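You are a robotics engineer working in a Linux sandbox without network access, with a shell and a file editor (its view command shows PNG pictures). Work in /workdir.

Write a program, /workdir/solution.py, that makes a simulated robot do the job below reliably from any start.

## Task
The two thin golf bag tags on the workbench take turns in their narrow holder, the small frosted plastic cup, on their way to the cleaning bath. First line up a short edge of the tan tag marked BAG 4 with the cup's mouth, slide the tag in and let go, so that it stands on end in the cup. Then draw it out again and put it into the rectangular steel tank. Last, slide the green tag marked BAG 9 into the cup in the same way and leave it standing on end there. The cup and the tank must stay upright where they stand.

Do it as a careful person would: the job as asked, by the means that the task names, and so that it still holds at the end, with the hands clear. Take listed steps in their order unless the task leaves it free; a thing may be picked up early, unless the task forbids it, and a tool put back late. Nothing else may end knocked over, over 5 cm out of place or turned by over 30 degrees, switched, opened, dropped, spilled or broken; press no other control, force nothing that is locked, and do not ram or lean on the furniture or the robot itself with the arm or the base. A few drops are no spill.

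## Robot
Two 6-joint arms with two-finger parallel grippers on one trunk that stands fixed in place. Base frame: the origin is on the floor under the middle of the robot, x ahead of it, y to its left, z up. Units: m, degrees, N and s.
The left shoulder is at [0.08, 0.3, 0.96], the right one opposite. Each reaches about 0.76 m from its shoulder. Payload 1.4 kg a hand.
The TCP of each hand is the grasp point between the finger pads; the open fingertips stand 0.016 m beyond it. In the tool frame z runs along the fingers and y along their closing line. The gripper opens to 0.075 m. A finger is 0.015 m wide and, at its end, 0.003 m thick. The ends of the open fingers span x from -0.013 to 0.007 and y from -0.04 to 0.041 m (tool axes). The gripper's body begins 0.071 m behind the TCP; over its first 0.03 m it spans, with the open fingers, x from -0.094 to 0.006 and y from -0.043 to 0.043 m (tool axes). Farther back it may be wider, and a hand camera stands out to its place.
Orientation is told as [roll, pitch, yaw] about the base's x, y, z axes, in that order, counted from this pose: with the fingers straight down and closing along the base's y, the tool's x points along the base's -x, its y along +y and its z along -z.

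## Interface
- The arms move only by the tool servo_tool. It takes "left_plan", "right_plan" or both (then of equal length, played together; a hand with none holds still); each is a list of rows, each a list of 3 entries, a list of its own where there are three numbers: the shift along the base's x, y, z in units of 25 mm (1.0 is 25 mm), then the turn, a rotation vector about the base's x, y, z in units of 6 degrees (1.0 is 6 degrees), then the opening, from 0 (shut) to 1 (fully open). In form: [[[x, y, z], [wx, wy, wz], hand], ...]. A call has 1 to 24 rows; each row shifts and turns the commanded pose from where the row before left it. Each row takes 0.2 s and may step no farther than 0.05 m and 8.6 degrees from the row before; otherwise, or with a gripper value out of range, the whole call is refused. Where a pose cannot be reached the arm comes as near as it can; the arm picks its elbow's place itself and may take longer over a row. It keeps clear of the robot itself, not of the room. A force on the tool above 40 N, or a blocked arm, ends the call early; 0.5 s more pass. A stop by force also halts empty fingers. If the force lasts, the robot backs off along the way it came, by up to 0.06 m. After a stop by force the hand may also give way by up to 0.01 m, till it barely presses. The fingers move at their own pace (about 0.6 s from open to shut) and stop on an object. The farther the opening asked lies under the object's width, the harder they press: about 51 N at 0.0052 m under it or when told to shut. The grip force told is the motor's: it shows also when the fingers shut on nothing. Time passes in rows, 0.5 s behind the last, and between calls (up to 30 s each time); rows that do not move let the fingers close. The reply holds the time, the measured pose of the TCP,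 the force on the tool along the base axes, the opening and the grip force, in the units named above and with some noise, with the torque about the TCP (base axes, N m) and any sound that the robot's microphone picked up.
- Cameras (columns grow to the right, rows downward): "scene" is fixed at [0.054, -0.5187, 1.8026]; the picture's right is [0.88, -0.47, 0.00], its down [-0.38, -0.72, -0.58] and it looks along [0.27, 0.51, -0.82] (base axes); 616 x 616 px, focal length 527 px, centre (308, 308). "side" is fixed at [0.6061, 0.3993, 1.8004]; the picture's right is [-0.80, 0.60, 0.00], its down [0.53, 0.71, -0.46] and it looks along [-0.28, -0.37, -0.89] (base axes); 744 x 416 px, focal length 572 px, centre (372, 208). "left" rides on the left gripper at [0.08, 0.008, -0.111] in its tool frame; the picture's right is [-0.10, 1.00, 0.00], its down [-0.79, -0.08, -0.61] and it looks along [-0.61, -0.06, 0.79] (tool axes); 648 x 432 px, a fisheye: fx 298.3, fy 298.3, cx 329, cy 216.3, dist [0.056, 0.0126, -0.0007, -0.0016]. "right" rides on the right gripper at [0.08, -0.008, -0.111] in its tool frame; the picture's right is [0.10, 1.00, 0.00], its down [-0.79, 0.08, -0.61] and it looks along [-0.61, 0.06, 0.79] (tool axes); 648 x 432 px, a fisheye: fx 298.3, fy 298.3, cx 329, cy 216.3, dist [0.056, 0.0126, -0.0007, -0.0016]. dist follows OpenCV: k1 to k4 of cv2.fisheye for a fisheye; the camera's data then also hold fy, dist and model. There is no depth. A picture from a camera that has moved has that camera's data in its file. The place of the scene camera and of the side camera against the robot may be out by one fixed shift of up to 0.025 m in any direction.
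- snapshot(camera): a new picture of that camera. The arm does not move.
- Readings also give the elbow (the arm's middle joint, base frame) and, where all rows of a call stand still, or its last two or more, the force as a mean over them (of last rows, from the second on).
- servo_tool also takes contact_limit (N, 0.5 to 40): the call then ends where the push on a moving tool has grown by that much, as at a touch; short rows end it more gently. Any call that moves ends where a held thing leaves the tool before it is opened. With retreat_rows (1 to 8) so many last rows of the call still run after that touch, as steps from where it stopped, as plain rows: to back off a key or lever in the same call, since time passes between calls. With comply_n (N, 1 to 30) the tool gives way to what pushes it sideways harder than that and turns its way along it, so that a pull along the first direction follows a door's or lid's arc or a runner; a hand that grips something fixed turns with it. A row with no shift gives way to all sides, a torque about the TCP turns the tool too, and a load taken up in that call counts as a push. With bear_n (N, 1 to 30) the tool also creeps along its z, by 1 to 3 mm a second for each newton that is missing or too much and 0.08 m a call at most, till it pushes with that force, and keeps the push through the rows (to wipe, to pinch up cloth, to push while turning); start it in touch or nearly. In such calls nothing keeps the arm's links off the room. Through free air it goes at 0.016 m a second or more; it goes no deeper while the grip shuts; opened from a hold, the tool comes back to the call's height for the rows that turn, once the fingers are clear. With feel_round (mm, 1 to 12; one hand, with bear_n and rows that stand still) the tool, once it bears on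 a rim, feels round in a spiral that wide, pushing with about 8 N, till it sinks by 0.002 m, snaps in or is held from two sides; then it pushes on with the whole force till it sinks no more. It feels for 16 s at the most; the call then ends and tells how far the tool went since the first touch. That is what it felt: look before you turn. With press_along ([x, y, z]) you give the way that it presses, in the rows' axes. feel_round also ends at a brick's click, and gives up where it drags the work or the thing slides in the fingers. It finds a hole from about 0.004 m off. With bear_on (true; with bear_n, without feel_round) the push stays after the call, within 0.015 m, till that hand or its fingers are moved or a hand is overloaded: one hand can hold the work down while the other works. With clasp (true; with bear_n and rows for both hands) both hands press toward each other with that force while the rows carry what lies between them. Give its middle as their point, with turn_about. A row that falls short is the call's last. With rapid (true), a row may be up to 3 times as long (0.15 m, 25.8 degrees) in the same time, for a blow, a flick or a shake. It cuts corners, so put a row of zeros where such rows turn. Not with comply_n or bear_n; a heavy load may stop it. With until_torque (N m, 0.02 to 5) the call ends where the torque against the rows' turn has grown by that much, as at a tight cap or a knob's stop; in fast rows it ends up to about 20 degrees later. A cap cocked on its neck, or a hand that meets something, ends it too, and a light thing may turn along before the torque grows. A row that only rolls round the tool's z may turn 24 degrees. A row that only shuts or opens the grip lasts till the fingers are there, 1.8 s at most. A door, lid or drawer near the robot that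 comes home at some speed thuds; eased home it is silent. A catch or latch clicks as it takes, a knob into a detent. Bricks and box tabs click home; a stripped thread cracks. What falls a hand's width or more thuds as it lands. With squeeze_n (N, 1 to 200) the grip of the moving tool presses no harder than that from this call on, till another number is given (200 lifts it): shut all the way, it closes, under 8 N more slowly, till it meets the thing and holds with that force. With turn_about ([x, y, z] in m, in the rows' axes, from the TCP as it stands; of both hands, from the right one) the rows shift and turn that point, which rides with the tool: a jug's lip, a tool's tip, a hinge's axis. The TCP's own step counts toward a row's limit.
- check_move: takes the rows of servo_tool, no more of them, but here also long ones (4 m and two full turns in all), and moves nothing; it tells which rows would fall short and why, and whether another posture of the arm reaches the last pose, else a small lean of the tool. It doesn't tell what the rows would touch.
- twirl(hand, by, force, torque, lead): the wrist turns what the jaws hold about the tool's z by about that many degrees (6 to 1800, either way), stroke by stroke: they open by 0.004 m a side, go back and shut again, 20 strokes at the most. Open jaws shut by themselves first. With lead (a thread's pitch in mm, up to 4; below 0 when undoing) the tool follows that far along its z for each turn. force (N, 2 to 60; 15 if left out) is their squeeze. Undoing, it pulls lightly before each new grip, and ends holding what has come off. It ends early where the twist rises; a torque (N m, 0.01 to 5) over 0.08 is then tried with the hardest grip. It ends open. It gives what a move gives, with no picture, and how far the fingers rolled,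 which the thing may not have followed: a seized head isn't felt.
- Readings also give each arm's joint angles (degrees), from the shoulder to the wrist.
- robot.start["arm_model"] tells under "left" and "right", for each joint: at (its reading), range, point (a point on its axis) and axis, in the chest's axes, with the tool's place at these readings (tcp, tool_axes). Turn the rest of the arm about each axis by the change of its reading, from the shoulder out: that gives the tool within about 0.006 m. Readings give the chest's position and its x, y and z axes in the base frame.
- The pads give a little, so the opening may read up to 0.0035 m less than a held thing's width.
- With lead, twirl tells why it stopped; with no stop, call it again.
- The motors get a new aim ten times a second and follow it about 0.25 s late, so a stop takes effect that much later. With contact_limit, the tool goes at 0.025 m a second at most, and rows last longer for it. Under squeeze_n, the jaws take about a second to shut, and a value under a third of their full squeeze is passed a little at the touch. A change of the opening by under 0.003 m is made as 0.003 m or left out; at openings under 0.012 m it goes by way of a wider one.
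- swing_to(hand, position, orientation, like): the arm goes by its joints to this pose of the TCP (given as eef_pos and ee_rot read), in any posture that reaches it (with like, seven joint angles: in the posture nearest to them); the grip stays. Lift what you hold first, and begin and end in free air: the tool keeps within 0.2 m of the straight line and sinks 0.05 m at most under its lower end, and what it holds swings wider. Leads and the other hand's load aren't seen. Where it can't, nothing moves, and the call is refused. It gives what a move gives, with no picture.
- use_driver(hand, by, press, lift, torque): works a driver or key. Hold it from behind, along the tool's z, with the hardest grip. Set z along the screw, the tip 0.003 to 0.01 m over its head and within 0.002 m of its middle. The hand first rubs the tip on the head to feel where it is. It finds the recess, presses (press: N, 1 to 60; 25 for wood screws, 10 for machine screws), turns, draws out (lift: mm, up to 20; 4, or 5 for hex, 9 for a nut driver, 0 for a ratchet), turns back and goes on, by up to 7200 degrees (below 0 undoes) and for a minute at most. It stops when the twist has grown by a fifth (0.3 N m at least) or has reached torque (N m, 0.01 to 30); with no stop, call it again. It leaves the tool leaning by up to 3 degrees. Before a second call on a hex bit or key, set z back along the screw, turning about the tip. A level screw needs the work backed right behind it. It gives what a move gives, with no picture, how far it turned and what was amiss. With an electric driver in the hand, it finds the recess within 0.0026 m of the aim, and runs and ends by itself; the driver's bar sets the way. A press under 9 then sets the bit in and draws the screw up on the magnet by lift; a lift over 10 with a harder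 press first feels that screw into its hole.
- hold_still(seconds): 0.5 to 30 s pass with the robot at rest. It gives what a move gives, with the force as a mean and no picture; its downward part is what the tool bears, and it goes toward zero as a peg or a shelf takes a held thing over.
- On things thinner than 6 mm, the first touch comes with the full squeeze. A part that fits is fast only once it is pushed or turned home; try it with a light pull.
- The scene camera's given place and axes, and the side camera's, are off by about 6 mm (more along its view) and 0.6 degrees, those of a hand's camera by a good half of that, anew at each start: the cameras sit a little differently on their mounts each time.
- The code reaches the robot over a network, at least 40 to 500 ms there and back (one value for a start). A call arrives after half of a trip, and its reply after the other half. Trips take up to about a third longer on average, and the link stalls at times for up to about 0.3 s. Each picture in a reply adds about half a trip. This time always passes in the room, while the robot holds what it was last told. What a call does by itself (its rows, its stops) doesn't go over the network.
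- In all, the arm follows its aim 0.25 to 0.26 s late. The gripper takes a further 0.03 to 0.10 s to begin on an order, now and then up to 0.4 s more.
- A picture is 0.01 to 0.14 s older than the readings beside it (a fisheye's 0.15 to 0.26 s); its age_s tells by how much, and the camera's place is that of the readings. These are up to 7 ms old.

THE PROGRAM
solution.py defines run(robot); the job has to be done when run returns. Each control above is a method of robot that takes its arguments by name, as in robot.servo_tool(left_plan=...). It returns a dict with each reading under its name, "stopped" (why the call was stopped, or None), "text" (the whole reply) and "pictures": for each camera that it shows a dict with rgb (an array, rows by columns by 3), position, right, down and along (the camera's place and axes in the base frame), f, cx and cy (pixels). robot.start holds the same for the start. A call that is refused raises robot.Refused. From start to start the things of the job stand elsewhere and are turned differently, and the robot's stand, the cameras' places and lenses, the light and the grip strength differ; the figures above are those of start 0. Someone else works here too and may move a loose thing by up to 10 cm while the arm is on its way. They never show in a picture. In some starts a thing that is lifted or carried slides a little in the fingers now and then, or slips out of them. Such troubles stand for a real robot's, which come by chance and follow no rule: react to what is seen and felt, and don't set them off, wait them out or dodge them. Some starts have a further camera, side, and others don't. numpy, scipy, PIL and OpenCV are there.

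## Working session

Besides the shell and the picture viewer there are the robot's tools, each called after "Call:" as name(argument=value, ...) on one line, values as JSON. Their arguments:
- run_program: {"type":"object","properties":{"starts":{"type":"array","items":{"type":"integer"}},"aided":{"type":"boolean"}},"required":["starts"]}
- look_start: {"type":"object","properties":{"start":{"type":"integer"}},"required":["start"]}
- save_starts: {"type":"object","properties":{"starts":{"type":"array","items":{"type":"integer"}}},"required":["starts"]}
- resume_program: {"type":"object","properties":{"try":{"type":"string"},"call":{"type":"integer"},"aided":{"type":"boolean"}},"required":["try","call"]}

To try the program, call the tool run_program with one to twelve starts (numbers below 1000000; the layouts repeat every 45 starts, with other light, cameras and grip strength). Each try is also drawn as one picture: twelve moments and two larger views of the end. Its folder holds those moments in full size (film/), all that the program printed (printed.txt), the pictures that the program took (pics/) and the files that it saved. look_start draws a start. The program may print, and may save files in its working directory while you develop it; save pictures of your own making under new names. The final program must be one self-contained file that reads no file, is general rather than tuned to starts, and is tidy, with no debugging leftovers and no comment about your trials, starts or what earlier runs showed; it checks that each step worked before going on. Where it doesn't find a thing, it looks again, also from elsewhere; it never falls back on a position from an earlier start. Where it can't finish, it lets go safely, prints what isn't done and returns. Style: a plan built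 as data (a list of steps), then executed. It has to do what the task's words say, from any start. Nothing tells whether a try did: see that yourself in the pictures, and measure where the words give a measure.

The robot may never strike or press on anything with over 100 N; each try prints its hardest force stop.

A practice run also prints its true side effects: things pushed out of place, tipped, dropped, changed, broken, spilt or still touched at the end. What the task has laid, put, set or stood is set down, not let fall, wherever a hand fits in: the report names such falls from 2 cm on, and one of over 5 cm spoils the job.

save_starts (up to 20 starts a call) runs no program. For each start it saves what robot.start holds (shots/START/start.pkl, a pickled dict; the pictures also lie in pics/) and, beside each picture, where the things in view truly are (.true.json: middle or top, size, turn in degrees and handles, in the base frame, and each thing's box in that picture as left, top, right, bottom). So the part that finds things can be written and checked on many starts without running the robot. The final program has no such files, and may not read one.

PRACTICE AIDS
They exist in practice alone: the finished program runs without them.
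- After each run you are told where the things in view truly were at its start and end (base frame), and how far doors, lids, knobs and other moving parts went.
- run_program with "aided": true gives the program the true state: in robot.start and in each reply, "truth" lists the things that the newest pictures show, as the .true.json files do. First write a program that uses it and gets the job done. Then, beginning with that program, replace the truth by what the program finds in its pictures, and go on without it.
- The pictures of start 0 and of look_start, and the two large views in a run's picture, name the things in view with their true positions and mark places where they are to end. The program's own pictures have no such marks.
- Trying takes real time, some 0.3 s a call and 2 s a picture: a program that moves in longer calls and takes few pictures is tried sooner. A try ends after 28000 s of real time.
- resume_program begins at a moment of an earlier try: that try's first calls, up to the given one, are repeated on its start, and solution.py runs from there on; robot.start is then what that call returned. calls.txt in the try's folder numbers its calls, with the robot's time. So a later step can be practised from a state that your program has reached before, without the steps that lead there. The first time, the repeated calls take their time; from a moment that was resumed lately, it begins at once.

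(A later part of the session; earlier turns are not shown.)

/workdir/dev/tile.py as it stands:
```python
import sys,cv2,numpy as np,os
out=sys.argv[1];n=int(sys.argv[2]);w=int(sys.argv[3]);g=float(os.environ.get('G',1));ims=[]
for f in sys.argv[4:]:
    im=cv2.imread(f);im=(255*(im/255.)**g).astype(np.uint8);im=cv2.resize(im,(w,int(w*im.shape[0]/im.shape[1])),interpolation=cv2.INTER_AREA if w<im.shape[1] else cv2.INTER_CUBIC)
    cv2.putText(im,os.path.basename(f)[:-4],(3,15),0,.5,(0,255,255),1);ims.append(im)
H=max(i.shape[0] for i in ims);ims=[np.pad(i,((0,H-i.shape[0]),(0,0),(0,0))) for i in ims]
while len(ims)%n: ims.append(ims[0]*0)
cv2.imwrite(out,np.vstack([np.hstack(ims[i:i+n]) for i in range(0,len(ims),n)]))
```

```bash
cd /workdir; cat src/5_hand.py src/6_planning.py
```

```text
# ---------------------------------------------------------------- the hands

FULL_OPENING = 0.075
ROW_SHIFT, ROW_TURN, MOST_ROWS = 0.025, 6.0, 24
FINGER_PROFILE = np.array([[-4.7, 3, 15.5, 2], [-17, 5, 1.7, 3], [-29, 7, -13, 3], [-47, 14.5, -31, 4],
                           [-70, 22, -49, 5], [-90, 22, -65, 6]])  # far x, thickness, z (mm), points
LINK_RADIUS = 0.05
SAFE_HEIGHT = BENCH + 0.125
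FIRST_LEAD, MOST_LEAD = np.array([0.08, 0.55, 0.4, 0.35, 0.25, 0.2]), 1.6  # degrees, joint by joint


class Trouble(Exception):
    """Something did not go as planned; the step is tried again from a fresh look."""


def hand_spheres(opening, held=None):
    """Centres in the tool frame and radii of spheres that stand for a hand and what it holds."""
    parts = [(grid(np.linspace(far, 6, int(count)), [-500 * opening - thick, 500 * opening + thick], [z]) / 1000, 0.0)
             for far, thick, z, count in FINGER_PROFILE]
    parts += [(grid(np.linspace(-0.094, 0.006, 6), span(0.043, 0.043 / 2), [-0.071, -0.101]), 0.0),
              ([[-0.044, 0, -0.135]], 0.04), ([[0.08, 0, -0.111]], 0.03), ([[0.04, 0, -0.125]], 0.012)]
    if held is not None:
        parts.append((place(held, TAG_POINTS), TAG_THICK / 2))
    return np.vstack([points for points, _ in parts]), np.concatenate([[r] * len(points) for points, r in parts])


def arm_spheres(hand, joints, opening, held=None, skew=np.eye(3)):
    """Spheres for the hand and the arm in the room, for rows of joint angles."""
    positions, rotations, links = forward(hand, joints)
    points, radii = hand_spheres(opening, held)
    return (np.concatenate([place((positions, skew @ rotations), points), links], 1),
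            np.append(radii, [LINK_RADIUS] * links.shape[1]))


class Hand:
    """One arm: where it is, what it holds, and how it moves and looks."""

    def __init__(self, robot, room, name):
        self.robot, self.room, self.name = robot, room, name
        self.reading = robot.start
        self.aim = self.read()
        self.opening = FULL_OPENING
        self.lead = np.array([-FIRST_LEAD, FIRST_LEAD])  # for joints that turn backwards and forwards
        self.skew = np.eye(3)  # turns the rotation that is read into the true one
        self.mount, self.mount_match = drawn_mount(name), 0.0
        self.tag, self.grip = None, None  # the tag in the hand, and its pose in the tool frame
        self.calibrate(robot.start["pictures"][name])

    def read(self):
        rot = Rotation.from_euler("xyz", self.reading[f"{self.name}_ee_rot"], degrees=True).as_matrix()
        return np.array(self.reading[f"{self.name}_eef_pos"]), rot @ HAND_DOWN

    @property
    def pose(self):
        position, rot = self.read()
        return position, self.skew @ rot

    @property
    def width(self):
        return self.reading[f"{self.name}_gripper_width"]

    def joints_for(self, pose):
        return joints_for(self.name, (pose[0], self.skew.T @ pose[1]))

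    def strain(self, poses, opening, held=None, ignore=(), hollow=False, wanted=0.03):
        """A cost for each of many poses: high near joint limits and things, infinite beyond them."""
        joints = self.joints_for(poses)
        cost, usable = np.full(len(joints), np.inf), slack(joints) > 1
        if usable.any():
            points, radii = arm_spheres(self.name, joints[usable], opening, held, self.skew)
            bulky = radii > 0.01
            gap = np.minimum(self.room.clearance(points, radii, ignore, hollow),
                             (points[:, bulky, 2] - radii[bulky]).min(1) - BENCH)
            cost[usable] = (0.1 * np.maximum(16 - slack(joints[usable]), 0) ** 2
                            + 60 * np.maximum(1 - gap / wanted, 0) ** 2 + np.where(gap > 0.003, 0, np.inf)
                            + 300 * self.room.intrusion(points, radii))
        return cost

    # looking

    def calibrate(self, picture):
        mount, match = measure_mount(self.name, picture, self.width)
        if match > self.mount_match:
            self.mount, self.mount_match = mount, match

    def look(self):
        """A view from the hand's camera, with the hand itself marked as hidden."""
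        picture = self.robot.snapshot(camera=self.name)["pictures"][self.name]
        if self.mount_match < 0.9 and self.tag is None:
            self.calibrate(picture)
        view = View(picture, compose(self.pose, self.mount))
        for side in (1, -1):
            view.cover(place(self.pose, finger_edge(side, self.width)))
        view.cover(place(self.pose, grid(span(0.047, 0.005) - 0.042, span(0.065, 0.01), [-0.06, -0.085])))
        if self.tag:
            self.track(view)
            view.cover(place(compose(self.pose, self.grip), TAG_CORNERS))
        return view

    def track(self, view):
        """Measure how the held tag sits in the fingers, where it may have slid and swivelled."""
        if self.width < TAG_WIDTH / 2:
            return
        found = []
        for swivel in (0, 15, -15, 30, -30):
            guess = compose((FINGERTIP - turn(Y, swivel) @ FINGERTIP, turn(Y, swivel)), self.grip)
            found.append(fit_label(view, compose(self.pose, guess), [0.008] * 3 + [8] * 3, 0.016))
            if found[-1][1] > 0.9:
                break
        best = best_of(found, 0.7)
        if not best:
            raise Trouble(f"the {self.tag} tag is not seen in the hand")
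        self.grip = compose(invert(self.pose), best[0])

    def level(self, seen, view):
        """Correct the hand's lean and its view by a thing that is upright; returns the thing's true pose."""
        relative = compose(invert(self.pose), seen)
        self.skew = align(seen[1][:, 2], Z) @ self.skew
        view.pose = compose(self.pose, self.mount)
        return compose(self.pose, relative)

    # moving

    def play(self, aims, rest=1):
        """Command a row for each of these poses (as they are read), then stand still."""
        rows = []
        for aim in aims + aims[-1:] * rest:
            rows.append([((aim[0] - self.aim[0]) / ROW_SHIFT).tolist(),
                         (rotvec(aim[1] @ self.aim[1].T) / ROW_TURN).tolist(), self.opening / FULL_OPENING])
            self.aim = aim
        for first in range(0, len(rows), MOST_ROWS):
            self.reading = self.robot.servo_tool(**{f"{self.name}_plan": rows[first:first + MOST_ROWS]})
            if self.reading["stopped"]:
                self.aim = self.read()
                raise Trouble(f"the {self.name} arm stopped: {self.reading['stopped']}")
        if norm(self.aim[0] - self.read()[0]) > 0.03:
            self.aim = self.read()
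            raise Trouble(f"the {self.name} arm fell short")

    def straight_to(self, aim, pace):
        shift, spin = aim[0] - self.aim[0], rotvec(aim[1] @ self.aim[1].T)
        count = int(max(norm(shift) / pace, norm(spin) / 5)) + 1
        self.play([(self.aim[0] + shift * share, turn(unit(spin), norm(spin) * share) @ self.aim[1])
                   for share in np.arange(1, count + 1) / count])

    def move(self, pose, pace=0.012, nudges=2, within=0.0015):
        """Go straight to a pose and, if it is in free air, nudge the arm on till it is there.

        Friction keeps each joint short of its aim, so the aim leads by as much as it last trailed.
        """
        wanted = self.joints_for(pose)
        for _ in range(1 + nudges):
            way = wanted - joints_for(self.name, self.read())
            aim = wanted + self.lead.mean(0) + np.ptp(self.lead, axis=0) / 2 * np.clip(way / 0.2, -1, 1)
            self.straight_to(pick(forward(self.name, aim), 0), pace)
            if nudges:
                trail = np.clip(aim - joints_for(self.name, self.read()), -MOST_LEAD, MOST_LEAD)
                self.lead += 0.6 * (trail - self.lead) * [way < -0.2, way > 0.2]
            if norm(pose[0] - self.pose[0]) < within and norm(rotvec(pose[1] @ self.pose[1].T)) < 600 * within:
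                break

    def shift(self, by, pace=0.012):
        self.straight_to(shifted(self.aim, by), pace)

    def set_opening(self, opening):
        self.opening = opening
        self.play([self.aim], rest=2)

    def hold(self, name, pose):
        self.tag, self.grip = name, compose(invert(self.pose), pose)

    def let_go(self, opening):
        self.tag = self.grip = None
        self.set_opening(opening)

    def rise(self):
        """Go straight up till the hand and what it holds are clear of the things."""
        points, radii = hand_spheres(self.width, self.grip)
        missing = SAFE_HEIGHT - (place(self.pose, points)[:, 2] - radii).min()
        if missing > 0.01:
            self.shift(missing * Z, pace=0.02)

    def park(self):
        s = SIDES[self.name]
        pose = np.array([0.2, 0.52 * s, 1.13]), hand_rotation(55 * s, 30)
        if norm(pose[0] - self.aim[0]) > 0.01:
            self.rise()
            self.travel(pose)

    def travel(self, pose):
        """Go to a pose by the joints, with the arm raised on the way as far as things require."""
        start, goal = joints_for(self.name, self.aim), self.joints_for(pose)
        goal = np.clip(goal, JOINT_LOW, JOINT_HIGH)
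        shoulder = np.eye(6)[1]
        routes = [np.array([start, start - first * shoulder, goal - second * shoulder, goal])
                  for first, second in itertools.product((0, 5, 10, 16, 24), repeat=2)]
        route = min(routes, key=self.route_cost)
        self.play(self.aims_along(route))

    def route_cost(self, route):
        joints = np.vstack([np.linspace(a, b, 3 + int(abs(b - a).max() / 3)) for a, b in zip(route, route[1:])])
        points, radii = arm_spheres(self.name, joints, max(self.width, self.opening), self.grip, self.skew)
        gaps = np.minimum(self.room.clearance(points, radii), (points[..., 2] - radii).min(1) - BENCH)
        from_ends = np.minimum(*(norm(points - points[end]).max(1) for end in (0, -1)))
        wanted = np.minimum(min(gaps[0], gaps[-1]) + 0.4 * from_ends, 0.04)
        intrusion = self.room.intrusion(points, radii)
        return (abs(np.diff(route, axis=0)).max(1).sum() + 10000 * np.maximum(wanted - gaps, 0).max()
                + 1000 * intrusion.max() + 20 * intrusion.sum())

    def aims_along(self, route):
        aims = []
        for a, b in zip(route, route[1:]):
            positions, rotations, _ = forward(self.name, np.linspace(a, b, 21))
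            turns = norm(rotvec(rotations[1:] @ np.swapaxes(rotations[:-1], 1, 2)))
            count = int(np.ceil(20 * max(norm(np.diff(positions, axis=0)).max() / 0.035, turns.max() / 7.5) - 1e-6))
            if count:
                aims += zip(*forward(self.name, np.linspace(a, b, count + 1)[1:])[:2])
        return aims or [self.aim]

# ---------------------------------------------------------------- where the hands must be

TIP_CORNERS = np.array([[-0.005, 0, 0.0165], [0.006, 0, 0.0165]])
FLARE = 43  # degrees by which a finger widens on the side away from the camera
AZIMUTHS = np.arange(-180.0, 180.0, 5.0)
PINCH_OPENING, DRAW_OPENING = 0.064, 0.026
DRAW_TILTS = 10, 20, 30, 40, 50, 60
ENTRY_DEPTH, DRAW_DEPTH = 0.011, 0.02
DETOUR_COST = 40


def fingertips_at(point, rot):
    """The hand's pose that has the middle of its tips over a point, their lowest corner level with it."""
    corners = TIP_CORNERS @ np.swapaxes(rot, -1, -2)
    return point - corners.mean(-2) * [1, 1, 0] - corners[..., 2].min(-1)[..., None] * Z, rot


def pinch_hold(askew, along, tilt):
    """The hand's pose at the long edges of a lying tag, in the tag's frame."""
    return fingertips_at(np.multiply.outer(along, X) - TAG_THICK / 2 * Z, hand_rotation(askew, tilt))


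END_HOLD = pinch_hold(0, 0.036, -20)


def over_cup(grip, cup, towards, height, back=0.0):
    """The hand's pose that hangs its tag on end, with the lower edge this high over the cup's rim."""
    foot = cup[0] + (CUP_HEIGHT + height) * Z - back * heading(towards)
    return compose(standing_pose(foot, towards + 180), invert(grip))


def insertion_depth(grip):
    """How far a tag can go into the cup with the fingers still clear of the rim."""
    overhang = TAG_LENGTH / 2 + place(invert(grip), TIP_CORNERS)[:, 0].min()
    return min(overhang - 0.0025, CUP_HEIGHT - FLOOR)


def draw_pose(cup, towards, tilt, depth):
    """The hand with its tips this deep in the cup, and the fingers centred in the mouth."""
    ahead = max(depth, ENTRY_DEPTH) / 2 * (np.tan(np.radians(tilt)) - np.tan(np.radians(FLARE - tilt)))
    return fingertips_at(cup[0] + (CUP_HEIGHT - depth) * Z + ahead * heading(towards), hand_rotation(towards, tilt))


def draw_grip(tilt):
    cup = np.zeros(3), np.eye(3)
    return compose(invert(draw_pose(cup, 0.0, tilt, DRAW_DEPTH)), standing_pose(FLOOR * Z, 90.0))


def cheapest(costs, *columns):
    """The lowest of some costs, and the entries of the columns that go with it."""
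    best = np.argmin(costs)
    return (costs[best], *(column[best] for column in columns))


def choose(options, what):
    """The cheapest of some options that each begin with their cost, without the cost."""
    cost, *rest = min(options, key=lambda option: option[0])
    if not np.isfinite(cost):
        raise Trouble(f"there is no way to {what}")
    return rest


def plan_look(hand, target, distance, near=None):
    """A pose in free air from which the hand's camera sees a point, past what the hand holds."""
    radial = azimuth(target - arm_base(hand.name))
    aside = (-32, 32) if hand.tag else (0,)
    towards, tilt, farther, side = grid(radial + span(90, 10), range(0, 70, 10), (0, 0.03, 0.06), aside).T
    rot = hand_rotation(towards, tilt)
    ray = turn(X, side) @ turn(Y, -17) @ Z
    poses = target - rotate(rot, hand.mount[0] + (distance + farther)[:, None] * ray), rot
    points, radii = hand_spheres(hand.opening, hand.grip)
    lowest = (place(poses, points)[..., 2] - radii).min(1)
    near = hand_rotation(radial, 20) if near is None else near
    costs = (hand.strain(poses, hand.opening, hand.grip, wanted=0.05) + 2000 * np.maximum(SAFE_HEIGHT - lowest, 0)
             + 0.4 * norm(rotvec(rot @ near.T)) + 100 * farther)
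    return tuple(choose([cheapest(costs, *poses)], "look from close by"))


def plan_laying(hand, grip):
    """The cost and the hand's pose for setting the tag that it holds on the tank's floor."""
    tank = hand.room.things["tank"]
    radial = azimuth(tank[0] - arm_base(hand.name))
    towards, tilt, roll, x, y = grid(radial + span(60, 15), range(0, 75, 15), [0], span(0.02, 0.02), span(0.015, 0.015)).T
    rot = turn(Z, towards) @ turn(X, roll) @ hand_rotation(0, tilt)
    corners = place(grip, TAG_CORNERS) @ np.swapaxes(rot, 1, 2)
    middle = rotate(rot, grip[0])
    height = middle[:, 2] - corners[..., 2].min(1)
    poses = place(tank, np.stack([x, y, FLOOR + height], 1)) - middle, rot
    costs = hand.strain(poses, 0.02, grip, ignore=["tan"], hollow=True, wanted=0.02) + 1000 * height
    return cheapest(costs, *poses)


def draw_costs(hand, towards, tilt):
    deep = draw_pose(hand.room.things["cup"], towards, tilt, DRAW_DEPTH)
    return (hand.strain(deep, DRAW_OPENING, ignore=["cup", *TAGS])
            + hand.strain(shifted(deep, 0.1 * Z), DRAW_OPENING, ignore=["cup", *TAGS])
            + 0.03 * max(tilt - 30, 0) ** 2 + min(plan_laying(hand, draw_grip(tilt))[0], 400))


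def plan_draw(hands, tag):
    """The hand, its azimuth and its tilt for drawing a tag out of the cup by its faces."""
    side, askew = grid([-90, 90], span(12, 4)).T
    towards = azimuth(tag[1][:, 2]) + side + askew
    return choose([(cost, hand, best, tilt) for hand in hands for tilt in DRAW_TILTS
                   for cost, best in [cheapest(draw_costs(hand, towards, tilt) + 0.5 * askew**2, towards)]],
                  "reach into the cup")


def later_costs(hands, name):
    """For each azimuth to insert a tag by: what drawing it out again will cost, if that is due."""
    if name != "tan":
        return 0 * AZIMUTHS
    costs = np.min([draw_costs(hand, AZIMUTHS, tilt) for hand in hands for tilt in DRAW_TILTS], 0)
    quarter = len(AZIMUTHS) // 4
    costs = np.minimum(np.minimum(np.roll(costs, quarter), np.roll(costs, -quarter)), 1000)
    return (np.roll(costs, 1) + costs + np.roll(costs, -1)) / 3


def insertion_costs(hand, grip):
    cup = hand.room.things["cup"]
    deep = over_cup(grip, cup, AZIMUTHS, -insertion_depth(grip))
    high = over_cup(grip, cup, AZIMUTHS, 0.02, back=0.04)
    askance = (AZIMUTHS - azimuth(cup[0] - arm_base(hand.name)) + 180) % 360 - 180
    return (hand.strain(deep, PINCH_OPENING, ignore=["cup", *TAGS])
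            + hand.strain(high, PINCH_OPENING, grip, ignore=["cup", *TAGS]) + 0.002 * askance**2)


def onward_costs(hands, name):
    """For each hand: what the way into the cup will cost once it holds a tag by its end."""
    later = later_costs(hands, name)
    return {hand: np.min(insertion_costs(hand, invert(END_HOLD)) + later) for hand in hands}


def pinch_costs(hand, poses, opening, name):
    return sum(hand.strain(shifted(poses, up * Z), opening, ignore=[name], wanted=0.025) for up in (0, 0.04))


def both_ends(tag):
    return np.array([tag[0], tag[0]]), turn(Z, azimuth(tag[1][:, 0]) + np.array([0, 180]))


def plan_pinch(hands, name, onward, keep=None):
    """The hand, the tag's pose, the hold and the opening for pinching a tag off the bench.

    The hold is END_HOLD if that will do; with any other the tag is first moved to a better place.
    """
    options = []
    for hand in hands:
        ends, change = both_ends(hand.room.things[name]), 15 * (hand is not keep)
        cost, *tag = cheapest(pinch_costs(hand, compose(ends, END_HOLD), PINCH_OPENING, name), *ends)
        options.append((cost + onward[hand] + change, hand, tuple(tag), END_HOLD, PINCH_OPENING))
        for most_askew, most_along, opening in ((0, 0.03, 0.062), (14, 0.015, 0.067), (28, 0.015, FULL_OPENING)):
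            end, askew, along, tilt = grid([0, 1], sorted({-most_askew, most_askew}),
                                           span(most_along, 0.015), range(-10, 50, 10)).T
            tags, holds = pick(ends, end.astype(int)), pinch_hold(askew, along, tilt)
            costs = (pinch_costs(hand, compose(tags, holds), opening, name) + DETOUR_COST + min(onward.values())
                     + 1.5 * most_askew + 300 * abs(along) + 0.01 * (tilt - 10) ** 2 + change)
            best = np.argmin(costs)
            options.append((costs[best], hand, pick(tags, best), pick(holds, best), opening))
    return choose(options, f"pinch the {name} tag")


def plan_set_down(hand, onward):
    """A place on bare wood for the tag in the hand, where a hand can then take it by its end."""
    room, name, now = hand.room, hand.tag, compose(hand.pose, hand.grip)
    yaws = AZIMUTHS[::3]
    x, y, yaw = grid(room.front + np.arange(0, 0.2, 0.02), span(0.48, 0.03), yaws).T
    tags = np.stack([x, y, 0 * x + BENCH + TAG_THICK / 2], 1), turn(Z, yaw)
    again = np.min([pinch_costs(other, compose(tags, END_HOLD), PINCH_OPENING, name) + cost + 15 * (other is not hand)
                    for other, cost in onward.items()], 0).reshape(-1, len(yaws))
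    again = np.minimum(again, np.roll(again, len(yaws) // 2, 1)).ravel()
    covered = place(tags, 1.4 * TAG_POINTS)
    costs = (again + pinch_costs(hand, compose(tags, invert(hand.grip)), PINCH_OPENING, name)
             + 200 * room.clutter_at(covered).max(1) + np.where(room.clearance(covered, 0, [name]) > 0.01, 0, np.inf)
             + 40 * norm(tags[0] - now[0]) + 0.03 * angle_between(tags[1][..., 0], now[1][:, 0])
             + 200 * np.maximum(room.front + 0.03 - x, 0))
    return tuple(choose([cheapest(costs, *tags)], f"set the {name} tag down"))
```

```bash
cd /workdir; cat src/7_job.py; cat dev/hook.py dev/build.sh dev/ed.py dev/pre.py
```

```text
# ---------------------------------------------------------------- the job

HAND_CAMERA_DOUBT = 0.015, 4.0
THINGS = (*TAGS, "cup", "tank")


class Job:
    """The steps of the job. Each one checks its result and raises Trouble if it isn't right."""

    def __init__(self, robot):
        self.room = Room(robot)
        self.hands = [Hand(robot, self.room, name) for name in SIDES]
        self.hand = None  # the one at work; the other is parked
        self.lying = set(THINGS)  # what stands or lies on the bench itself
        self.room.survey(THINGS, robot.start["pictures"])

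    def use(self, hand):
        for other in self.hands:
            if other is not hand:
                other.park()
        self.hand = hand

    # finding

    def survey(self):
        return self.room.survey([name for name in THINGS if name in self.lying])

    def require(self, *names):
        """Make sure that it is known roughly where these things are."""
        for name in names:
            if name not in self.room.things:
                self.search(name)

    def search(self, name):
        self.use(None)
        if name in self.survey():
            return
        raise Trouble(f"the {name} is nowhere to be seen")

    def locate(self, name, near=None):
        """Measure a thing from free air with the working hand's camera; returns the view."""
        hand, room = self.hand, self.room
        for distance in (0.25, 0.33):
            hand.travel(plan_look(hand, place(room.things[name], HULLS[name].mean(0)), distance, near))
            self.survey()
            view = hand.look()
            found = find(view, name, room.area_of(name), HAND_CAMERA_DOUBT)
            if found:
                room.anchor(name, hand.level(found[0], view))
                return view
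        room.forget(name)
        raise Trouble(f"the {name} is not where it was seen")

    def refit(self, name):
        """Measure a thing again from close by; returns the view."""
        hand, expected = self.hand, self.room.things[name]
        view = hand.look()
        fitter, least = {"cup": (fit_cup, 0.6), "tank": (fit_tank, 0.5)}.get(name, (fit_label, 0.8))
        pose, share = fitter(view, expected, [0.006] * 3 + [1.0, 1.0, 4.0], 0.012)
        if share < least:
            raise Trouble(f"the {name} has gone from under the hand")
        self.room.things[name] = hand.level(pose, view)
        return view

    def see_in_cup(self, name, view):
        found = find_tag_in_cup(view, name, self.room.things["cup"])
        if not found:
            raise Trouble(f"the {name} tag is not seen in the cup")
        self.room.things[name] = found[0]

    # the steps

    def pick_up(self, name):
        """Get a tag off the bench, held by one end."""
        for _ in range(3):
            self.require(name, "cup", "tank")
            if self.pinch(name) is END_HOLD:
                return
            self.set_down(plan_set_down(self.hand, onward_costs(self.hands, name)))
        raise Trouble(f"the {name} tag can't be taken by its end")

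    def pinch(self, name):
        room, looked = self.room, []
        while True:
            hand, tag, hold, opening = plan_pinch(self.hands, name, onward_costs(self.hands, name), self.hand)
            self.use(hand)
            hand.opening = opening
            if hand in looked[-1:] or len(looked) > 2:
                break
            self.locate(name)
            looked.append(hand)
        room.things[name] = tag
        hand.travel(shifted(compose(tag, hold), 0.05 * Z))
        for height, nudges in ((0.018, 1), (0.007, 2), (-0.0025, 0)):
            self.refit(name)
            hand.move(shifted(compose(room.things[name], hold), height * Z), nudges=nudges)
        hand.set_opening(0)
        if not TAG_WIDTH - 0.004 < hand.width < opening - 0.004:
            hand.set_opening(opening)
            raise Trouble(f"the fingers missed the {name} tag")
        self.take(name)
        hand.shift(0.045 * Z)
        hand.look()
        return hold

    def take(self, name):
        self.hand.hold(name, self.room.things[name])
        self.room.forget(name)
        self.lying.discard(name)

    def set_down(self, tag):
        hand, name = self.hand, self.hand.tag

        def lowered(height):
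            pose = compose(tag, invert(hand.grip))
            return shifted(pose, (height + max(BENCH - place(pose, TIP_CORNERS)[:, 2].min(), 0)) * Z)

        hand.travel(lowered(0.04))
        hand.look()
        hand.move(lowered(0.008), nudges=0)
        hand.move(lowered(-0.003), nudges=0)
        self.room.things[name] = upright(compose(hand.pose, hand.grip))
        self.lying.add(name)
        hand.let_go(min(hand.width + 0.014, FULL_OPENING))
        hand.shift(0.05 * Z)

    def insert(self, name):
        """Hang the held tag over the cup's mouth, slide it in and let go."""
        hand, room = self.hand, self.room
        self.require("cup", "tank")

        def direction():
            costs = insertion_costs(hand, hand.grip) + later_costs(self.hands, name)
            return choose([cheapest(costs, AZIMUTHS)], "reach the cup")[0]

        def over(height, back=0.0):
            return over_cup(hand.grip, room.things["cup"], towards, height, back)

        self.locate("cup", hand_rotation(direction(), 60))
        towards = direction()
        hand.travel(over(0.025, back=0.04))
        hand.move(over(0.014, back=0.035), nudges=0)
        self.refit("cup")
        for _ in range(4):
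            hand.move(over(0.007, back=0.01), nudges=1)
            self.refit("cup")
            if norm(over(0.007, back=0.01)[0] - hand.pose[0]) < 0.004:
                break
        else:
            raise Trouble(f"the {name} tag can't be lined up with the cup")
        hand.move(over(0.006))
        for depth in (0.008, 0.04, insertion_depth(hand.grip)):
            hand.move(over(-depth), pace=0.008, nudges=1)
            if hand.pose[0][2] > over(-depth)[0][2] + 0.005:
                raise Trouble(f"the {name} tag catches on the cup")
        hand.let_go(PINCH_OPENING)
        hand.shift(0.04 * Z)
        self.see_in_cup(name, self.locate("cup", hand_rotation(towards, 20)))

    def draw(self, name):
        """Take the tag in the cup by its faces and lift it out."""
        room = self.room
        self.require("cup", "tank")
        hand, towards, tilt = plan_draw(self.hands, room.things[name])
        self.use(hand)
        hand.opening = DRAW_OPENING
        self.see_in_cup(name, self.locate("cup", hand_rotation(towards, tilt)))
        _, towards, tilt = plan_draw([hand], room.things[name])
        hand.travel(draw_pose(room.things["cup"], towards, tilt, -0.035))
        for depth in (-0.012, -0.006, ENTRY_DEPTH):
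            self.see_in_cup(name, self.refit("cup"))
            cup, tag = room.things["cup"], room.things[name]
            across = heading(towards + 90)
            lean = dot(place(tag, TAG_LENGTH / 2 * X) - cup[0], across) * across
            entry = shifted(draw_pose(cup, towards, tilt, depth), 0.6 * lean)
            hand.move(entry, pace=0.008, nudges=1 if depth > 0 else 2)
        if hand.pose[0][2] > entry[0][2] + 0.004:
            raise Trouble("the fingers catch on the cup's mouth")
        hand.set_opening(0.016)
        hand.move(draw_pose(cup, towards, tilt, DRAW_DEPTH), pace=0.005, nudges=1)
        hand.set_opening(0)
        if hand.width < 0.001:
            raise Trouble(f"the fingers missed the {name} tag")
        room.things[name] = standing_pose(cup[0] + FLOOR * Z, towards + 90)
        self.take(name)
        hand.move(shifted(hand.pose, 0.05 * Z), nudges=0)
        hand.move(shifted(draw_pose(cup, towards, tilt, DRAW_DEPTH), 0.11 * Z), nudges=0)
        hand.look()

    def lay_in_tank(self, name):
        hand, room = self.hand, self.room
        self.require("tank")
        self.locate("tank")
        pose = tuple(choose([plan_laying(hand, hand.grip)], "reach into the tank"))
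        hand.travel(shifted(pose, 0.11 * Z))
        hand.look()
        hand.move(shifted(pose, 0.02 * Z), nudges=1)
        hand.look()
        hand.move(shifted(pose, -0.002 * Z), nudges=0)
        hand.let_go(0.03)
        hand.look()
        hand.shift(0.1 * Z)
        self.locate("tank")


PLAN = [
    ("pick up the tan tag", Job.pick_up, "tan"),
    ("stand the tan tag in the cup", Job.insert, "tan"),
    ("draw the tan tag out of the cup", Job.draw, "tan"),
    ("put the tan tag into the tank", Job.lay_in_tank, "tan"),
    ("pick up the green tag", Job.pick_up, "green"),
    ("stand the green tag in the cup", Job.insert, "green"),
]


def run(robot):
    job = Job(robot)
    for title, action, name in PLAN:
        print(title)
        action(job, name)
    job.use(None)


# ---------------------------------------------------------------- dev only
import pickle as _pk, time as _tm, traceback as _tb
np.set_printoptions(precision=1, suppress=True, linewidth=200)
class _Log:
    def __init__(s, robot):
        s.r, s.start, s.Refused, s.log = robot, robot.start, robot.Refused, [("start", {}, robot.start)]
    def __getattr__(s, n):
        f = getattr(s.r, n)
        def g(**k):
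            r = f(**k); s.log.append((n, k, r))
            x = [f"{a}: {r[a]}" for a in r if 'reach' in a or 'sound' in a or 'heard' in a]
            if x or r.get("stopped"): _say("  !", r.get("stopped"), x)
            return r
        return g
def _say(*a): print(f"[{len(DEV.log) - 1}]", *a)
def _wrap(owner, name, after):
    f = owner[name] if isinstance(owner, dict) else getattr(owner, name)
    def g(*a, **k):
        r = f(*a, **k); after(r, *a, **k); return r
    if isinstance(owner, dict): owner[name] = g
    else: setattr(owner, name, g)
def _mm(v): return np.round(1000 * np.asarray(v), 1)
def _at(p): return f"{_mm(p[0])} az {azimuth(np.cross(p[1][:, 1], Z)):.0f} tilt {np.degrees(np.arctan2(p[1][:, 2] @ np.cross(p[1][:, 1], Z), -p[1][2, 2])):.0f}"
_G = globals()
_wrap(Hand, "move", lambda r, h, p, **k: _say("  move", h.name[0], _mm(p[0]), "miss", _mm(h.pose[0] - p[0]), rotvec(h.pose[1] @ p[1].T), "F", h.reading[h.name + "_contact_force"]))
_wrap(Hand, "travel", lambda r, h, p: _say("  travel", h.name[0], _at(p), "slack %.0f" % slack(h.joints_for(p)), "miss", _mm(h.pose[0] - p[0])))
_wrap(Hand, "set_opening", lambda r, h, o: _say("  opening", o, h.width))
_wrap(Hand, "track", lambda r, h, v: _say("  grip", _mm(h.grip[0]), rotvec(h.grip[1] @ END_HOLD[1]), "w", h.width))
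_wrap(Hand, "level", lambda r, h, s, v: _say("  level", _mm(r[0]), "yaw %.0f" % azimuth(r[1][:, 0]), "skew", rotvec(h.skew)))
_wrap(Room, "survey", lambda r, room, *a: _say("  survey", {n: tuple(int(x) for x in _mm(room.things[n][0])[:2]) for n in r}))
_wrap(_G, "find", lambda r, v, n, *a: v.dist is not None and _say("  find", n, r and round(float(r[1]), 2)))
_wrap(_G, "find_tag_in_cup", lambda r, v, n, c: _say("  in cup", n, r and (round(float(r[1]), 2), "top", _mm(place(r[0], .042 * X) - c[0]), "facing", int(azimuth(r[0][1][:, 2])))))
_wrap(_G, "choose", lambda r, o, what: _say("  choose", what, "%.0f" % min(x[0] for x in o), [getattr(x, "name", x) for x in r if np.isscalar(x) or isinstance(x, Hand)]))
def _shares(name):
    def after(r, v, *a):
        if v.dist is not None and _tb.extract_stack()[-3].name in ("refit", "track"): _say("  ", name, "%.2f" % r[1])
    _wrap(_G, name, after)
for _n in ("fit_cup", "fit_tank", "fit_label"): _shares(_n)
_run = run
def run(robot):
    global DEV
    DEV = L = _Log(robot); t = _tm.process_time()
    try: _run(L)
    except Exception: print(_tb.format_exc())
    finally:
        _pk.dump(L.log, open("log.pkl", "wb")); print("calls", len(L.log) - 1, "cpu", round(_tm.process_time() - t))
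#!/bin/sh
cd /workdir; cat src/*.py "$@" dev/hook.py > solution.py; python3 -c "import ast;ast.parse(open('solution.py').read())"
def sub(f,a,b):
    import glob
    f=glob.glob(f'/workdir/src/{f}_*.py')[0] if isinstance(f,int) else f
    s=open(f).read();assert s.count(a)==1,(f,a,s.count(a));open(f,'w').write(s.replace(a,b))
def between(f,a,b,new):
    import glob
    f=glob.glob(f'/workdir/src/{f}_*.py')[0]
    s=open(f).read();i=s.index(a);j=s.index(b,i) if b else len(s);open(f,'w').write(s[:i]+new+s[j:])
import pickle,time,json,glob,sys,os
for f in sorted(glob.glob('/workdir/src/*.py')): exec(compile(open(f).read(),f,'exec'))
np.set_printoptions(precision=3,suppress=True,linewidth=200)
def truth_of(s):
    st=pickle.load(open(f'/workdir/shots/{s}/start.pkl','rb'));T={'other':{}}
    for f in sorted(glob.glob(f'/workdir/shots/{s}/pics/*.true.json')):
        th=json.load(open(f))['things']
        for t in th:
            if t['name']=='bag tag' and 'scene' in f:
                l,tp,r,b=t['box'];im=st['pictures']['scene']['rgb'][max(tp,0):b,max(l,0):r].astype(int)
                g=((im[...,1]>im[...,0]+15)).mean()
                T['green' if g>.05 else 'tan']=(np.array(t['centre']),t['yaw'])
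            elif t['name']=='dosing cup': T["cup"]=(np.array(t["top"])-FLOOR*Z,0)
            elif t['name']=='ultrasonic pot': T['tank']=(np.array(t['top']),t['yaw'])
            elif 'centre' in t and t['name'] not in('bag tag','clear dosing cup','lift-out tank of the ultrasonic bath'): T['other'][t['name']+str(t['centre'][1])]=t
    return st,T
def save_tiles(ims,n,out='/workdir/dev/v.png'):
    ims=[np.clip(i,0,255).astype(np.uint8) for i in ims];ims=[np.dstack([i]*3) if i.ndim==2 else i for i in ims]
    H=max(i.shape[0] for i in ims);W=max(i.shape[1] for i in ims);ims=[np.pad(i,((0,H-i.shape[0]),(0,W-i.shape[1]),(0,0))) for i in ims]
    while len(ims)%n: ims.append(ims[0]*0)
    cv2.imwrite(out,np.vstack([np.hstack(ims[i:i+n]) for i in range(0,len(ims),n)])[:,:,::-1])
def crop(img,c,r,k):
    M=np.array([[1/k,0,c[0]-r+.5/k-.5],[0,1/k,c[1]-r+.5/k-.5]])
    return cv2.warpAffine(np.ascontiguousarray(img),M,(int(2*r*k),int(2*r*k)),flags=cv2.INTER_CUBIC|cv2.WARP_INVERSE_MAP)
def overlay(view,items,k=2,gamma=1):
    im=cv2.resize((255*(view.picture['rgb']/255.)**gamma).astype(np.uint8),None,fx=k,fy=k,interpolation=cv2.INTER_CUBIC)
    for pts,col in items:
        for u in view.project(np.asarray(pts).reshape(-1,3)):
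            if abs(u).max()<5000: cv2.circle(im,tuple(((u+.5)*k-.5).round().astype(int)),1,col,-1)
    return im
class Replay:
    """Serves a logged run to the classes, for looking at its pictures."""
    def __init__(s,run):
        s.log=pickle.load(open(run+'/log.pkl','rb'));s.start=s.log[0][2]
    def hand_view(s,i):
        cam=s.log[i][1]['camera'];h=Hand(s,None,cam)
        h.reading=[r for n,k,r in s.log[:i] if cam+'_eef_pos' in r][-1]
        s.snapshot=lambda camera:s.log[i][2]
        return h,h.look()
def cup_view(run,i):
    rp=Replay(run);h,v=rp.hand_view(i)
    ray=v.pose[1]@unit(np.array([0,-.38,1]));c=v.pose[0]+ray*(BENCH+.05-v.pose[0][2])/ray[2];c[2]=BENCH
    c=np.clip(c,h.pose[0]-.15,h.pose[0]+.15);c[2]=BENCH
    f=find(v,'cup',(c,(.14,.14)),(.015,4))
    return h,v,f and h.level(f[0],v)
```

```bash
cd /workdir; cat runs/009_start1/printed.txt; ls runs/009_start1 runs/009_start1/pics runs/009_start1/film; cat runs/009_start1/calls.txt | tail -30
```

```text
[0]   survey {'tan': (381, -77), 'green': (484, -106), 'cup': (458, 59), 'tank': (469, 234)}
pick up the tan tag
[0]   choose pinch the tan tag 68 ['right', 0.064]
[1]   travel l [ 200.  520. 1130.] az 55 tilt 30 slack 8 miss [-2.  -1.7 -1.7]
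[1]   choose look from close by 3 []
[2]   travel r [ 336.6 -103.2 1029.6] az 35 tilt 20 slack 21 miss [-1.5 -0.2 -0.7]
[4]   survey {'tan': (381, -77), 'green': (484, -106), 'cup': (459, 60), 'tank': (468, 234)}
[5]   find tan 1.0
[5]   level [370.6 -77.3 883.2] yaw 117 skew [-0.8 -0.6  0. ]
[5]   choose pinch the tan tag 53 ['right', 0.064]
[6]   travel r [351.2 -39.9 947.9] az 117 tilt -20 slack 3 miss [ 0.4 -0.   1.8]
[7]    fit_label 1.00
[7]   level [370.2 -78.2 886.7] yaw 118 skew [-0.9 -0.8 -0. ]
[8]   move r [350.6 -41.  919.5] miss [-0.6 -0.5 -0.8] [ 0.1  0.2 -0.1] F [-2.1, -2.6, 0.6]
[9]    fit_label 1.00
[9]   level [369.7 -77.4 885.9] yaw 118 skew [-0.6 -0.9 -0. ]
[10]   move r [350.1 -40.1 907.7] miss [-0.4  0.3 -0.8] [-0.1 -0.  -0.1] F [1.1, 0.4, 1.8]
[11]    fit_label 1.00
[11]   level [369.3 -76.9 886.1] yaw 118 skew [-0.6 -1.  -0. ]
[12]   move r [349.7 -39.6 898.3] miss [ 0.7 -0.2  1.6] [ 0.1 -0.2 -0.1] F [2.2, 3.8, 4.0]
[13]   opening 0 0.0489
[15]    fit_label 1.00
[15]   grip [34.7  0.2 27.7] [-0.7 -0.   0.1] w 0.0489
stand the tan tag in the cup
[15]   choose reach the cup 42 [np.float64(45.0)]
[15]   choose look from close by 72 []
[16]   travel r [ 278.2   56.6 1053.9] az 73 tilt 20 slack 7 miss [ 2.3 -1.  -4.3]
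[18]   survey {'green': (473, -105), 'cup': (446, 59), 'tank': (453, 235)}
[19]    fit_label 1.00
[19]   grip [34.6  0.2 27.8] [-0.7 -0.1  0.1] w 0.0489
[19]   find cup 0.76
[19]   level [441.4  56.5 891.2] yaw 1 skew [-0.1 -2.1 -0. ]
[19]   choose reach the cup 42 [np.float64(50.0)]
[20]   travel r [ 406.5   15.1 1090.2] az 49 tilt 70 slack 68 miss [-1.7 -0.   4. ]
[21]   move r [ 409.7   18.9 1079.2] miss [-0.9 -0.9 -1.6] [-0.4  0.1  0.1] F [-0.5, 0.5, 0.7]
[22]    fit_label 1.00
[22]   grip [34.6  0.2 27.8] [-0.6  0.3  0.1] w 0.0489
[22]    fit_cup 0.95
[22]   level [450.3  62.7 882. ] yaw 1 skew [-0.8 -1.9 -0. ]
[24]   move r [ 434.5   44.  1062.9] miss [-0.4 -0.3  0.7] [-0.1 -0.2  0.2] F [-2.2, -2.1, -3.1]
[25]    fit_label 1.00
[25]   grip [34.6  0.2 27.8] [-0.6  0.2  0.1] w 0.0489
[25]    fit_cup 1.00
[25]   level [448.4  64.8 882.6] yaw 1 skew [-1.  -1.9  0. ]
[27]   move r [ 439.    53.8 1062.5] miss [ 0.8 -0.4 -0.8] [-0.   0.2  0. ] F [0.9, -0.2, -1.3]
[29]   move r [ 439.    53.8 1048.5] miss [0.4 0.  1.3] [ 0.1 -0.1 -0.2] F [1.6, 1.4, 2.4]
[30]   move r [ 439.    53.8 1016.5] miss [-0.3  0.3  0.4] [ 0.  -0.   0.1] F [0.2, -0.1, 1.0]
[31]   move r [439.   53.8 986.3] miss [-0.6 -0.2 -0.4] [ 0. -0.  0.] F [0.1, 0.9, 1.4]
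[32]   opening 0.064 0.0638
[33]   choose look from close by 4 []
[34]   travel r [ 412.2   23.7 1043.2] az 53 tilt 30 slack 18 miss [-1.4 -1.9  2.1]
[36]   survey {'green': (468, -108), 'cup': (443, 57), 'tank': (449, 235)}
[37]   find cup 0.77
[37]   level [446.1  60.5 885.4] yaw 2 skew [-0.5 -1.6 -0. ]
[37]   in cup tan (0.24, 'top', array([-1.1, -1. , 87.9]), 'facing', 43)
draw the tan tag out of the cup
[37]   choose reach into the cup 42 ['left', np.float64(-46.00000000000001), 30]
[39]   travel r [ 200. -520. 1130.] az -55 tilt 30 slack 6 miss [1.6 0.3 1.8]
[39]   choose look from close by 2 []
[40]   travel l [ 402.    95.8 1042.8] az -42 tilt 30 slack 29 miss [-0.5  0.1  1.9]
[42]   survey {'green': (471, -106), 'cup': (444, 59), 'tank': (450, 236)}
[43]   find cup 0.79
[43]   level [446.4  65.3 885. ] yaw 1 skew [1.6 0.3 0. ]
[43]   in cup tan (0.33, 'top', array([-0.3, -3.6, 88. ]), 'facing', 52)
[43]   choose reach into the cup 42 ['left', np.float64(-38.0), 30]
[44]   travel l [ 441.8   68.9 1027.3] az -38 tilt 30 slack 32 miss [-2.7  0.1  1.4]
[45]    fit_cup 0.88
[45]   level [446.7  64.9 885.1] yaw 0 skew [1.9 0.3 0. ]
[45]   in cup tan (0.38, 'top', array([-0.3, -3.6, 88. ]), 'facing', 52)
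[47]   move l [ 441.    67.1 1004.4] miss [-0.8  0.3 -0.2] [0.2 0.2 0. ] F [-3.1, 1.6, -2.4]
[48]    fit_cup 0.89
[48]   level [446.6  64.6 884.8] yaw -0 skew [1.9 0.4 0. ]
[48]   in cup tan (0.41, 'top', array([-0.5, -3.6, 88. ]), 'facing', 48)
[49]   move l [440.7  66.7 998.1] miss [ 1.  -0.1  0.8] [-0.  -0.2  0.1] F [3.2, -1.3, 1.9]
[50]    fit_cup 0.86
[50]   level [446.6  64.7 884.9] yaw -2 skew [ 1.9  0.4 -0. ]
[50]   in cup tan (0.41, 'top', array([-2. , -2.2, 88. ]), 'facing', 48)
[51]   move l [440.9  67.  981.2] miss [0.8 0.  1. ] [0.1 0.1 0.1] F [4.4, -2.8, 2.1]
[52]   opening 0.016 0.016
[54]   move l [443.2  67.4 972.2] miss [-0.4 -0.1 -2.5] [ 0.2  0.2 -0. ] F [4.1, -1.4, 0.6]
[55]   opening 0 0.0041
[56]   move l [ 442.7   67.2 1019.7] miss [-1.7  0.2  0.3] [ 0.1  0.2 -0.1] F [-4.2, 3.6, -2.6]
[57]   move l [ 443.2   67.4 1082.2] miss [-0.3 -0.  -0.2] [-0.1  0.2 -0.2] F [-3.0, 1.3, -2.2]
[58]   grip [15.2  0.5 36. ] [ 70.  -31.6  59. ] w 0.0041
put the tan tag into the tank
[58]   choose look from close by 82 []
[59]   travel l [ 418.1  403.1 1056.1] az -8 tilt 20 slack 10 miss [ 0.5 -0.3  3.8]
[61]   survey {'green': (472, -100), 'cup': (444, 66), 'tank': (457, 240)}
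[62]   grip [15.2  0.5 36. ] [ 70.  -31.6  59. ] w 0.0041
[62]   find tank 0.97
[62]   level [457.8 244.6 880.3] yaw 97 skew [ 0.4  1.7 -0. ]
[62]   choose reach into the tank 42 []
[63]   travel l [ 443.   227.3 1075.2] az -68 tilt 30 slack 4 miss [-1.1  2.4  1.6]
[64]   grip [15.2  0.5 36. ] [ 70.  -31.6  59. ] w 0.0041
[66]   move l [443.  227.3 985.2] miss [-0.4  1.  -1.3] [0.1 0.2 0.1] F [0.5, -0.8, 0.2]
[67]   grip [15.2  0.5 36. ] [ 70.  -31.6  59. ] w 0.0041
[68]   move l [443.  227.3 963.2] miss [0.1 0.5 4.4] [-0.  -0.7  0.1] F [1.5, 1.0, 2.5]
[69]   opening 0.03 0.03
[71]   choose look from close by 0 []
[72]   travel l [ 421.7  246.5 1050.8] az -8 tilt 20 slack 17 miss [ 0.4  1.3 -2.3]
[74]   survey {'green': (473, -96), 'cup': (445, 70), 'tank': (453, 243)}
[75]   find tank 0.91
[75]   level [456.7 243.1 880.8] yaw 97 skew [ 1.4  1.4 -0. ]
pick up the green tag
[75]   choose pinch the green tag 44 ['left', 0.062]
[75]   choose look from close by 10 []
[76]   travel l [ 401.7  -29.7 1035.9] az -44 tilt 30 slack 28 miss [-2.3  1.1  2.5]
[78]   survey {'green': (476, -96), 'cup': (449, 71), 'tank': (455, 246)}
[79]   find green 1.0
[79]   level [ 473.1 -105.1  889.2] yaw 132 skew [ 2.3 -0.1  0. ]
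[79]   choose pinch the green tag 49 ['left', 0.062]
[80]   travel l [458.  -88.  953.9] az -48 tilt 30 slack 17 miss [-3.3  0.4  3.2]
[81]    fit_label 1.00
[81]   level [ 475.  -105.   889.6] yaw -48 skew [ 2.3 -0.2  0. ]
[82]   move l [459.9 -87.9 922.4] miss [-0.7 -1.  -0.3] [-0.2  0.2 -0.1] F [7.2, -8.3, 2.4]
[83]    fit_label 0.00
Traceback (most recent call last):
  File "solution.py", line 1381, in run
    try: _run(L)
         ~~~~^^^
  File "solution.py", line 1335, in run
    action(job, name)
    ~~~~~~^^^^^^^^^^^
  File "solution.py", line 1192, in pick_up
    if self.pinch(name) is END_HOLD:
       ~~~~~~~~~~^^^^^^
  File "solution.py", line 1210, in pinch
    self.refit(name)
    ~~~~~~~~~~^^^^^^
  File "solution.py", line 1176, in refit
    raise Trouble(f"the {name} has gone from under the hand")
<run_path>.Trouble: the green has gone from under the hand

calls 83 cpu 33
runs/009_start1:
calls.txt
film
film.png
log.pkl
pics
printed.txt
solution.py

runs/009_start1/film:
00_0s.png
01_18s.png
02_30s.png
03_41s.png
04_53s.png
05_61s.png
06_75s.png
07_83s.png
08_96s.png
09_111s.png
10_121s.png
11_132s.png

runs/009_start1/pics:
000_left.json
000_left.png
000_right.json
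000_right.png
000_scene.json
000_scene.png
000_side.json
000_side.png
004_scene.json
004_scene.png
005_side.json
005_side.png
006_right.json
006_right.png
009_right.json
009_right.png
011_right.json
011_right.png
013_right.json
013_right.png
018_right.json
018_right.png
021_scene.json
021_scene.png
022_side.json
022_side.png
023_right.json
023_right.png
027_right.json
027_right.png
030_right.json
030_right.png
043_scene.json
043_scene.png
044_side.json
044_side.png
045_right.json
045_right.png
051_scene.json
051_scene.png
052_side.json
052_side.png
053_left.json
053_left.png
055_left.json
055_left.png
059_left.json
059_left.png
061_left.json
061_left.png
071_left.json
071_left.png
074_scene.json
074_scene.png
075_side.json
075_side.png
076_left.json
076_left.png
078_left.json
078_left.png
082_left.json
082_left.png
085_left.json
085_left.png
089_scene.json
089_scene.png
090_side.json
090_side.png
091_left.json
091_left.png
093_scene.json
093_scene.png
094_side.json
094_side.png
095_left.json
095_left.png
097_left.json
097_left.png
099_left.json
099_left.png
54 94.2 s servo_tool
55 95.6 s servo_tool
56 97.2 s servo_tool
57 99.3 s servo_tool
58 99.4 s snapshot
59 103.5 s servo_tool
60 103.7 s snapshot
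61 103.9 s snapshot
62 105.0 s snapshot
63 108.7 s servo_tool
64 108.9 s snapshot
65 111.4 s servo_tool
66 112.5 s servo_tool
67 112.6 s snapshot
68 114.2 s servo_tool
69 115.6 s servo_tool
70 115.7 s snapshot
71 118.5 s servo_tool
72 121.3 s servo_tool
73 121.4 s snapshot
74 121.6 s snapshot
75 122.6 s snapshot
76 125.8 s servo_tool
77 125.9 s snapshot
78 126.1 s snapshot
79 127.6 s snapshot
80 129.6 s servo_tool
81 129.8 s snapshot
82 131.3 s servo_tool
83 131.5 s snapshot
```

```bash
cd /workdir; p=runs/009_start1/pics; python3 dev/tile.py dev/v.png 3 640 $p/082_left.png $p/085_left.png $p/091_left.png $p/095_left.png $p/097_left.png $p/099_left.png
```

```text
(no output)
```

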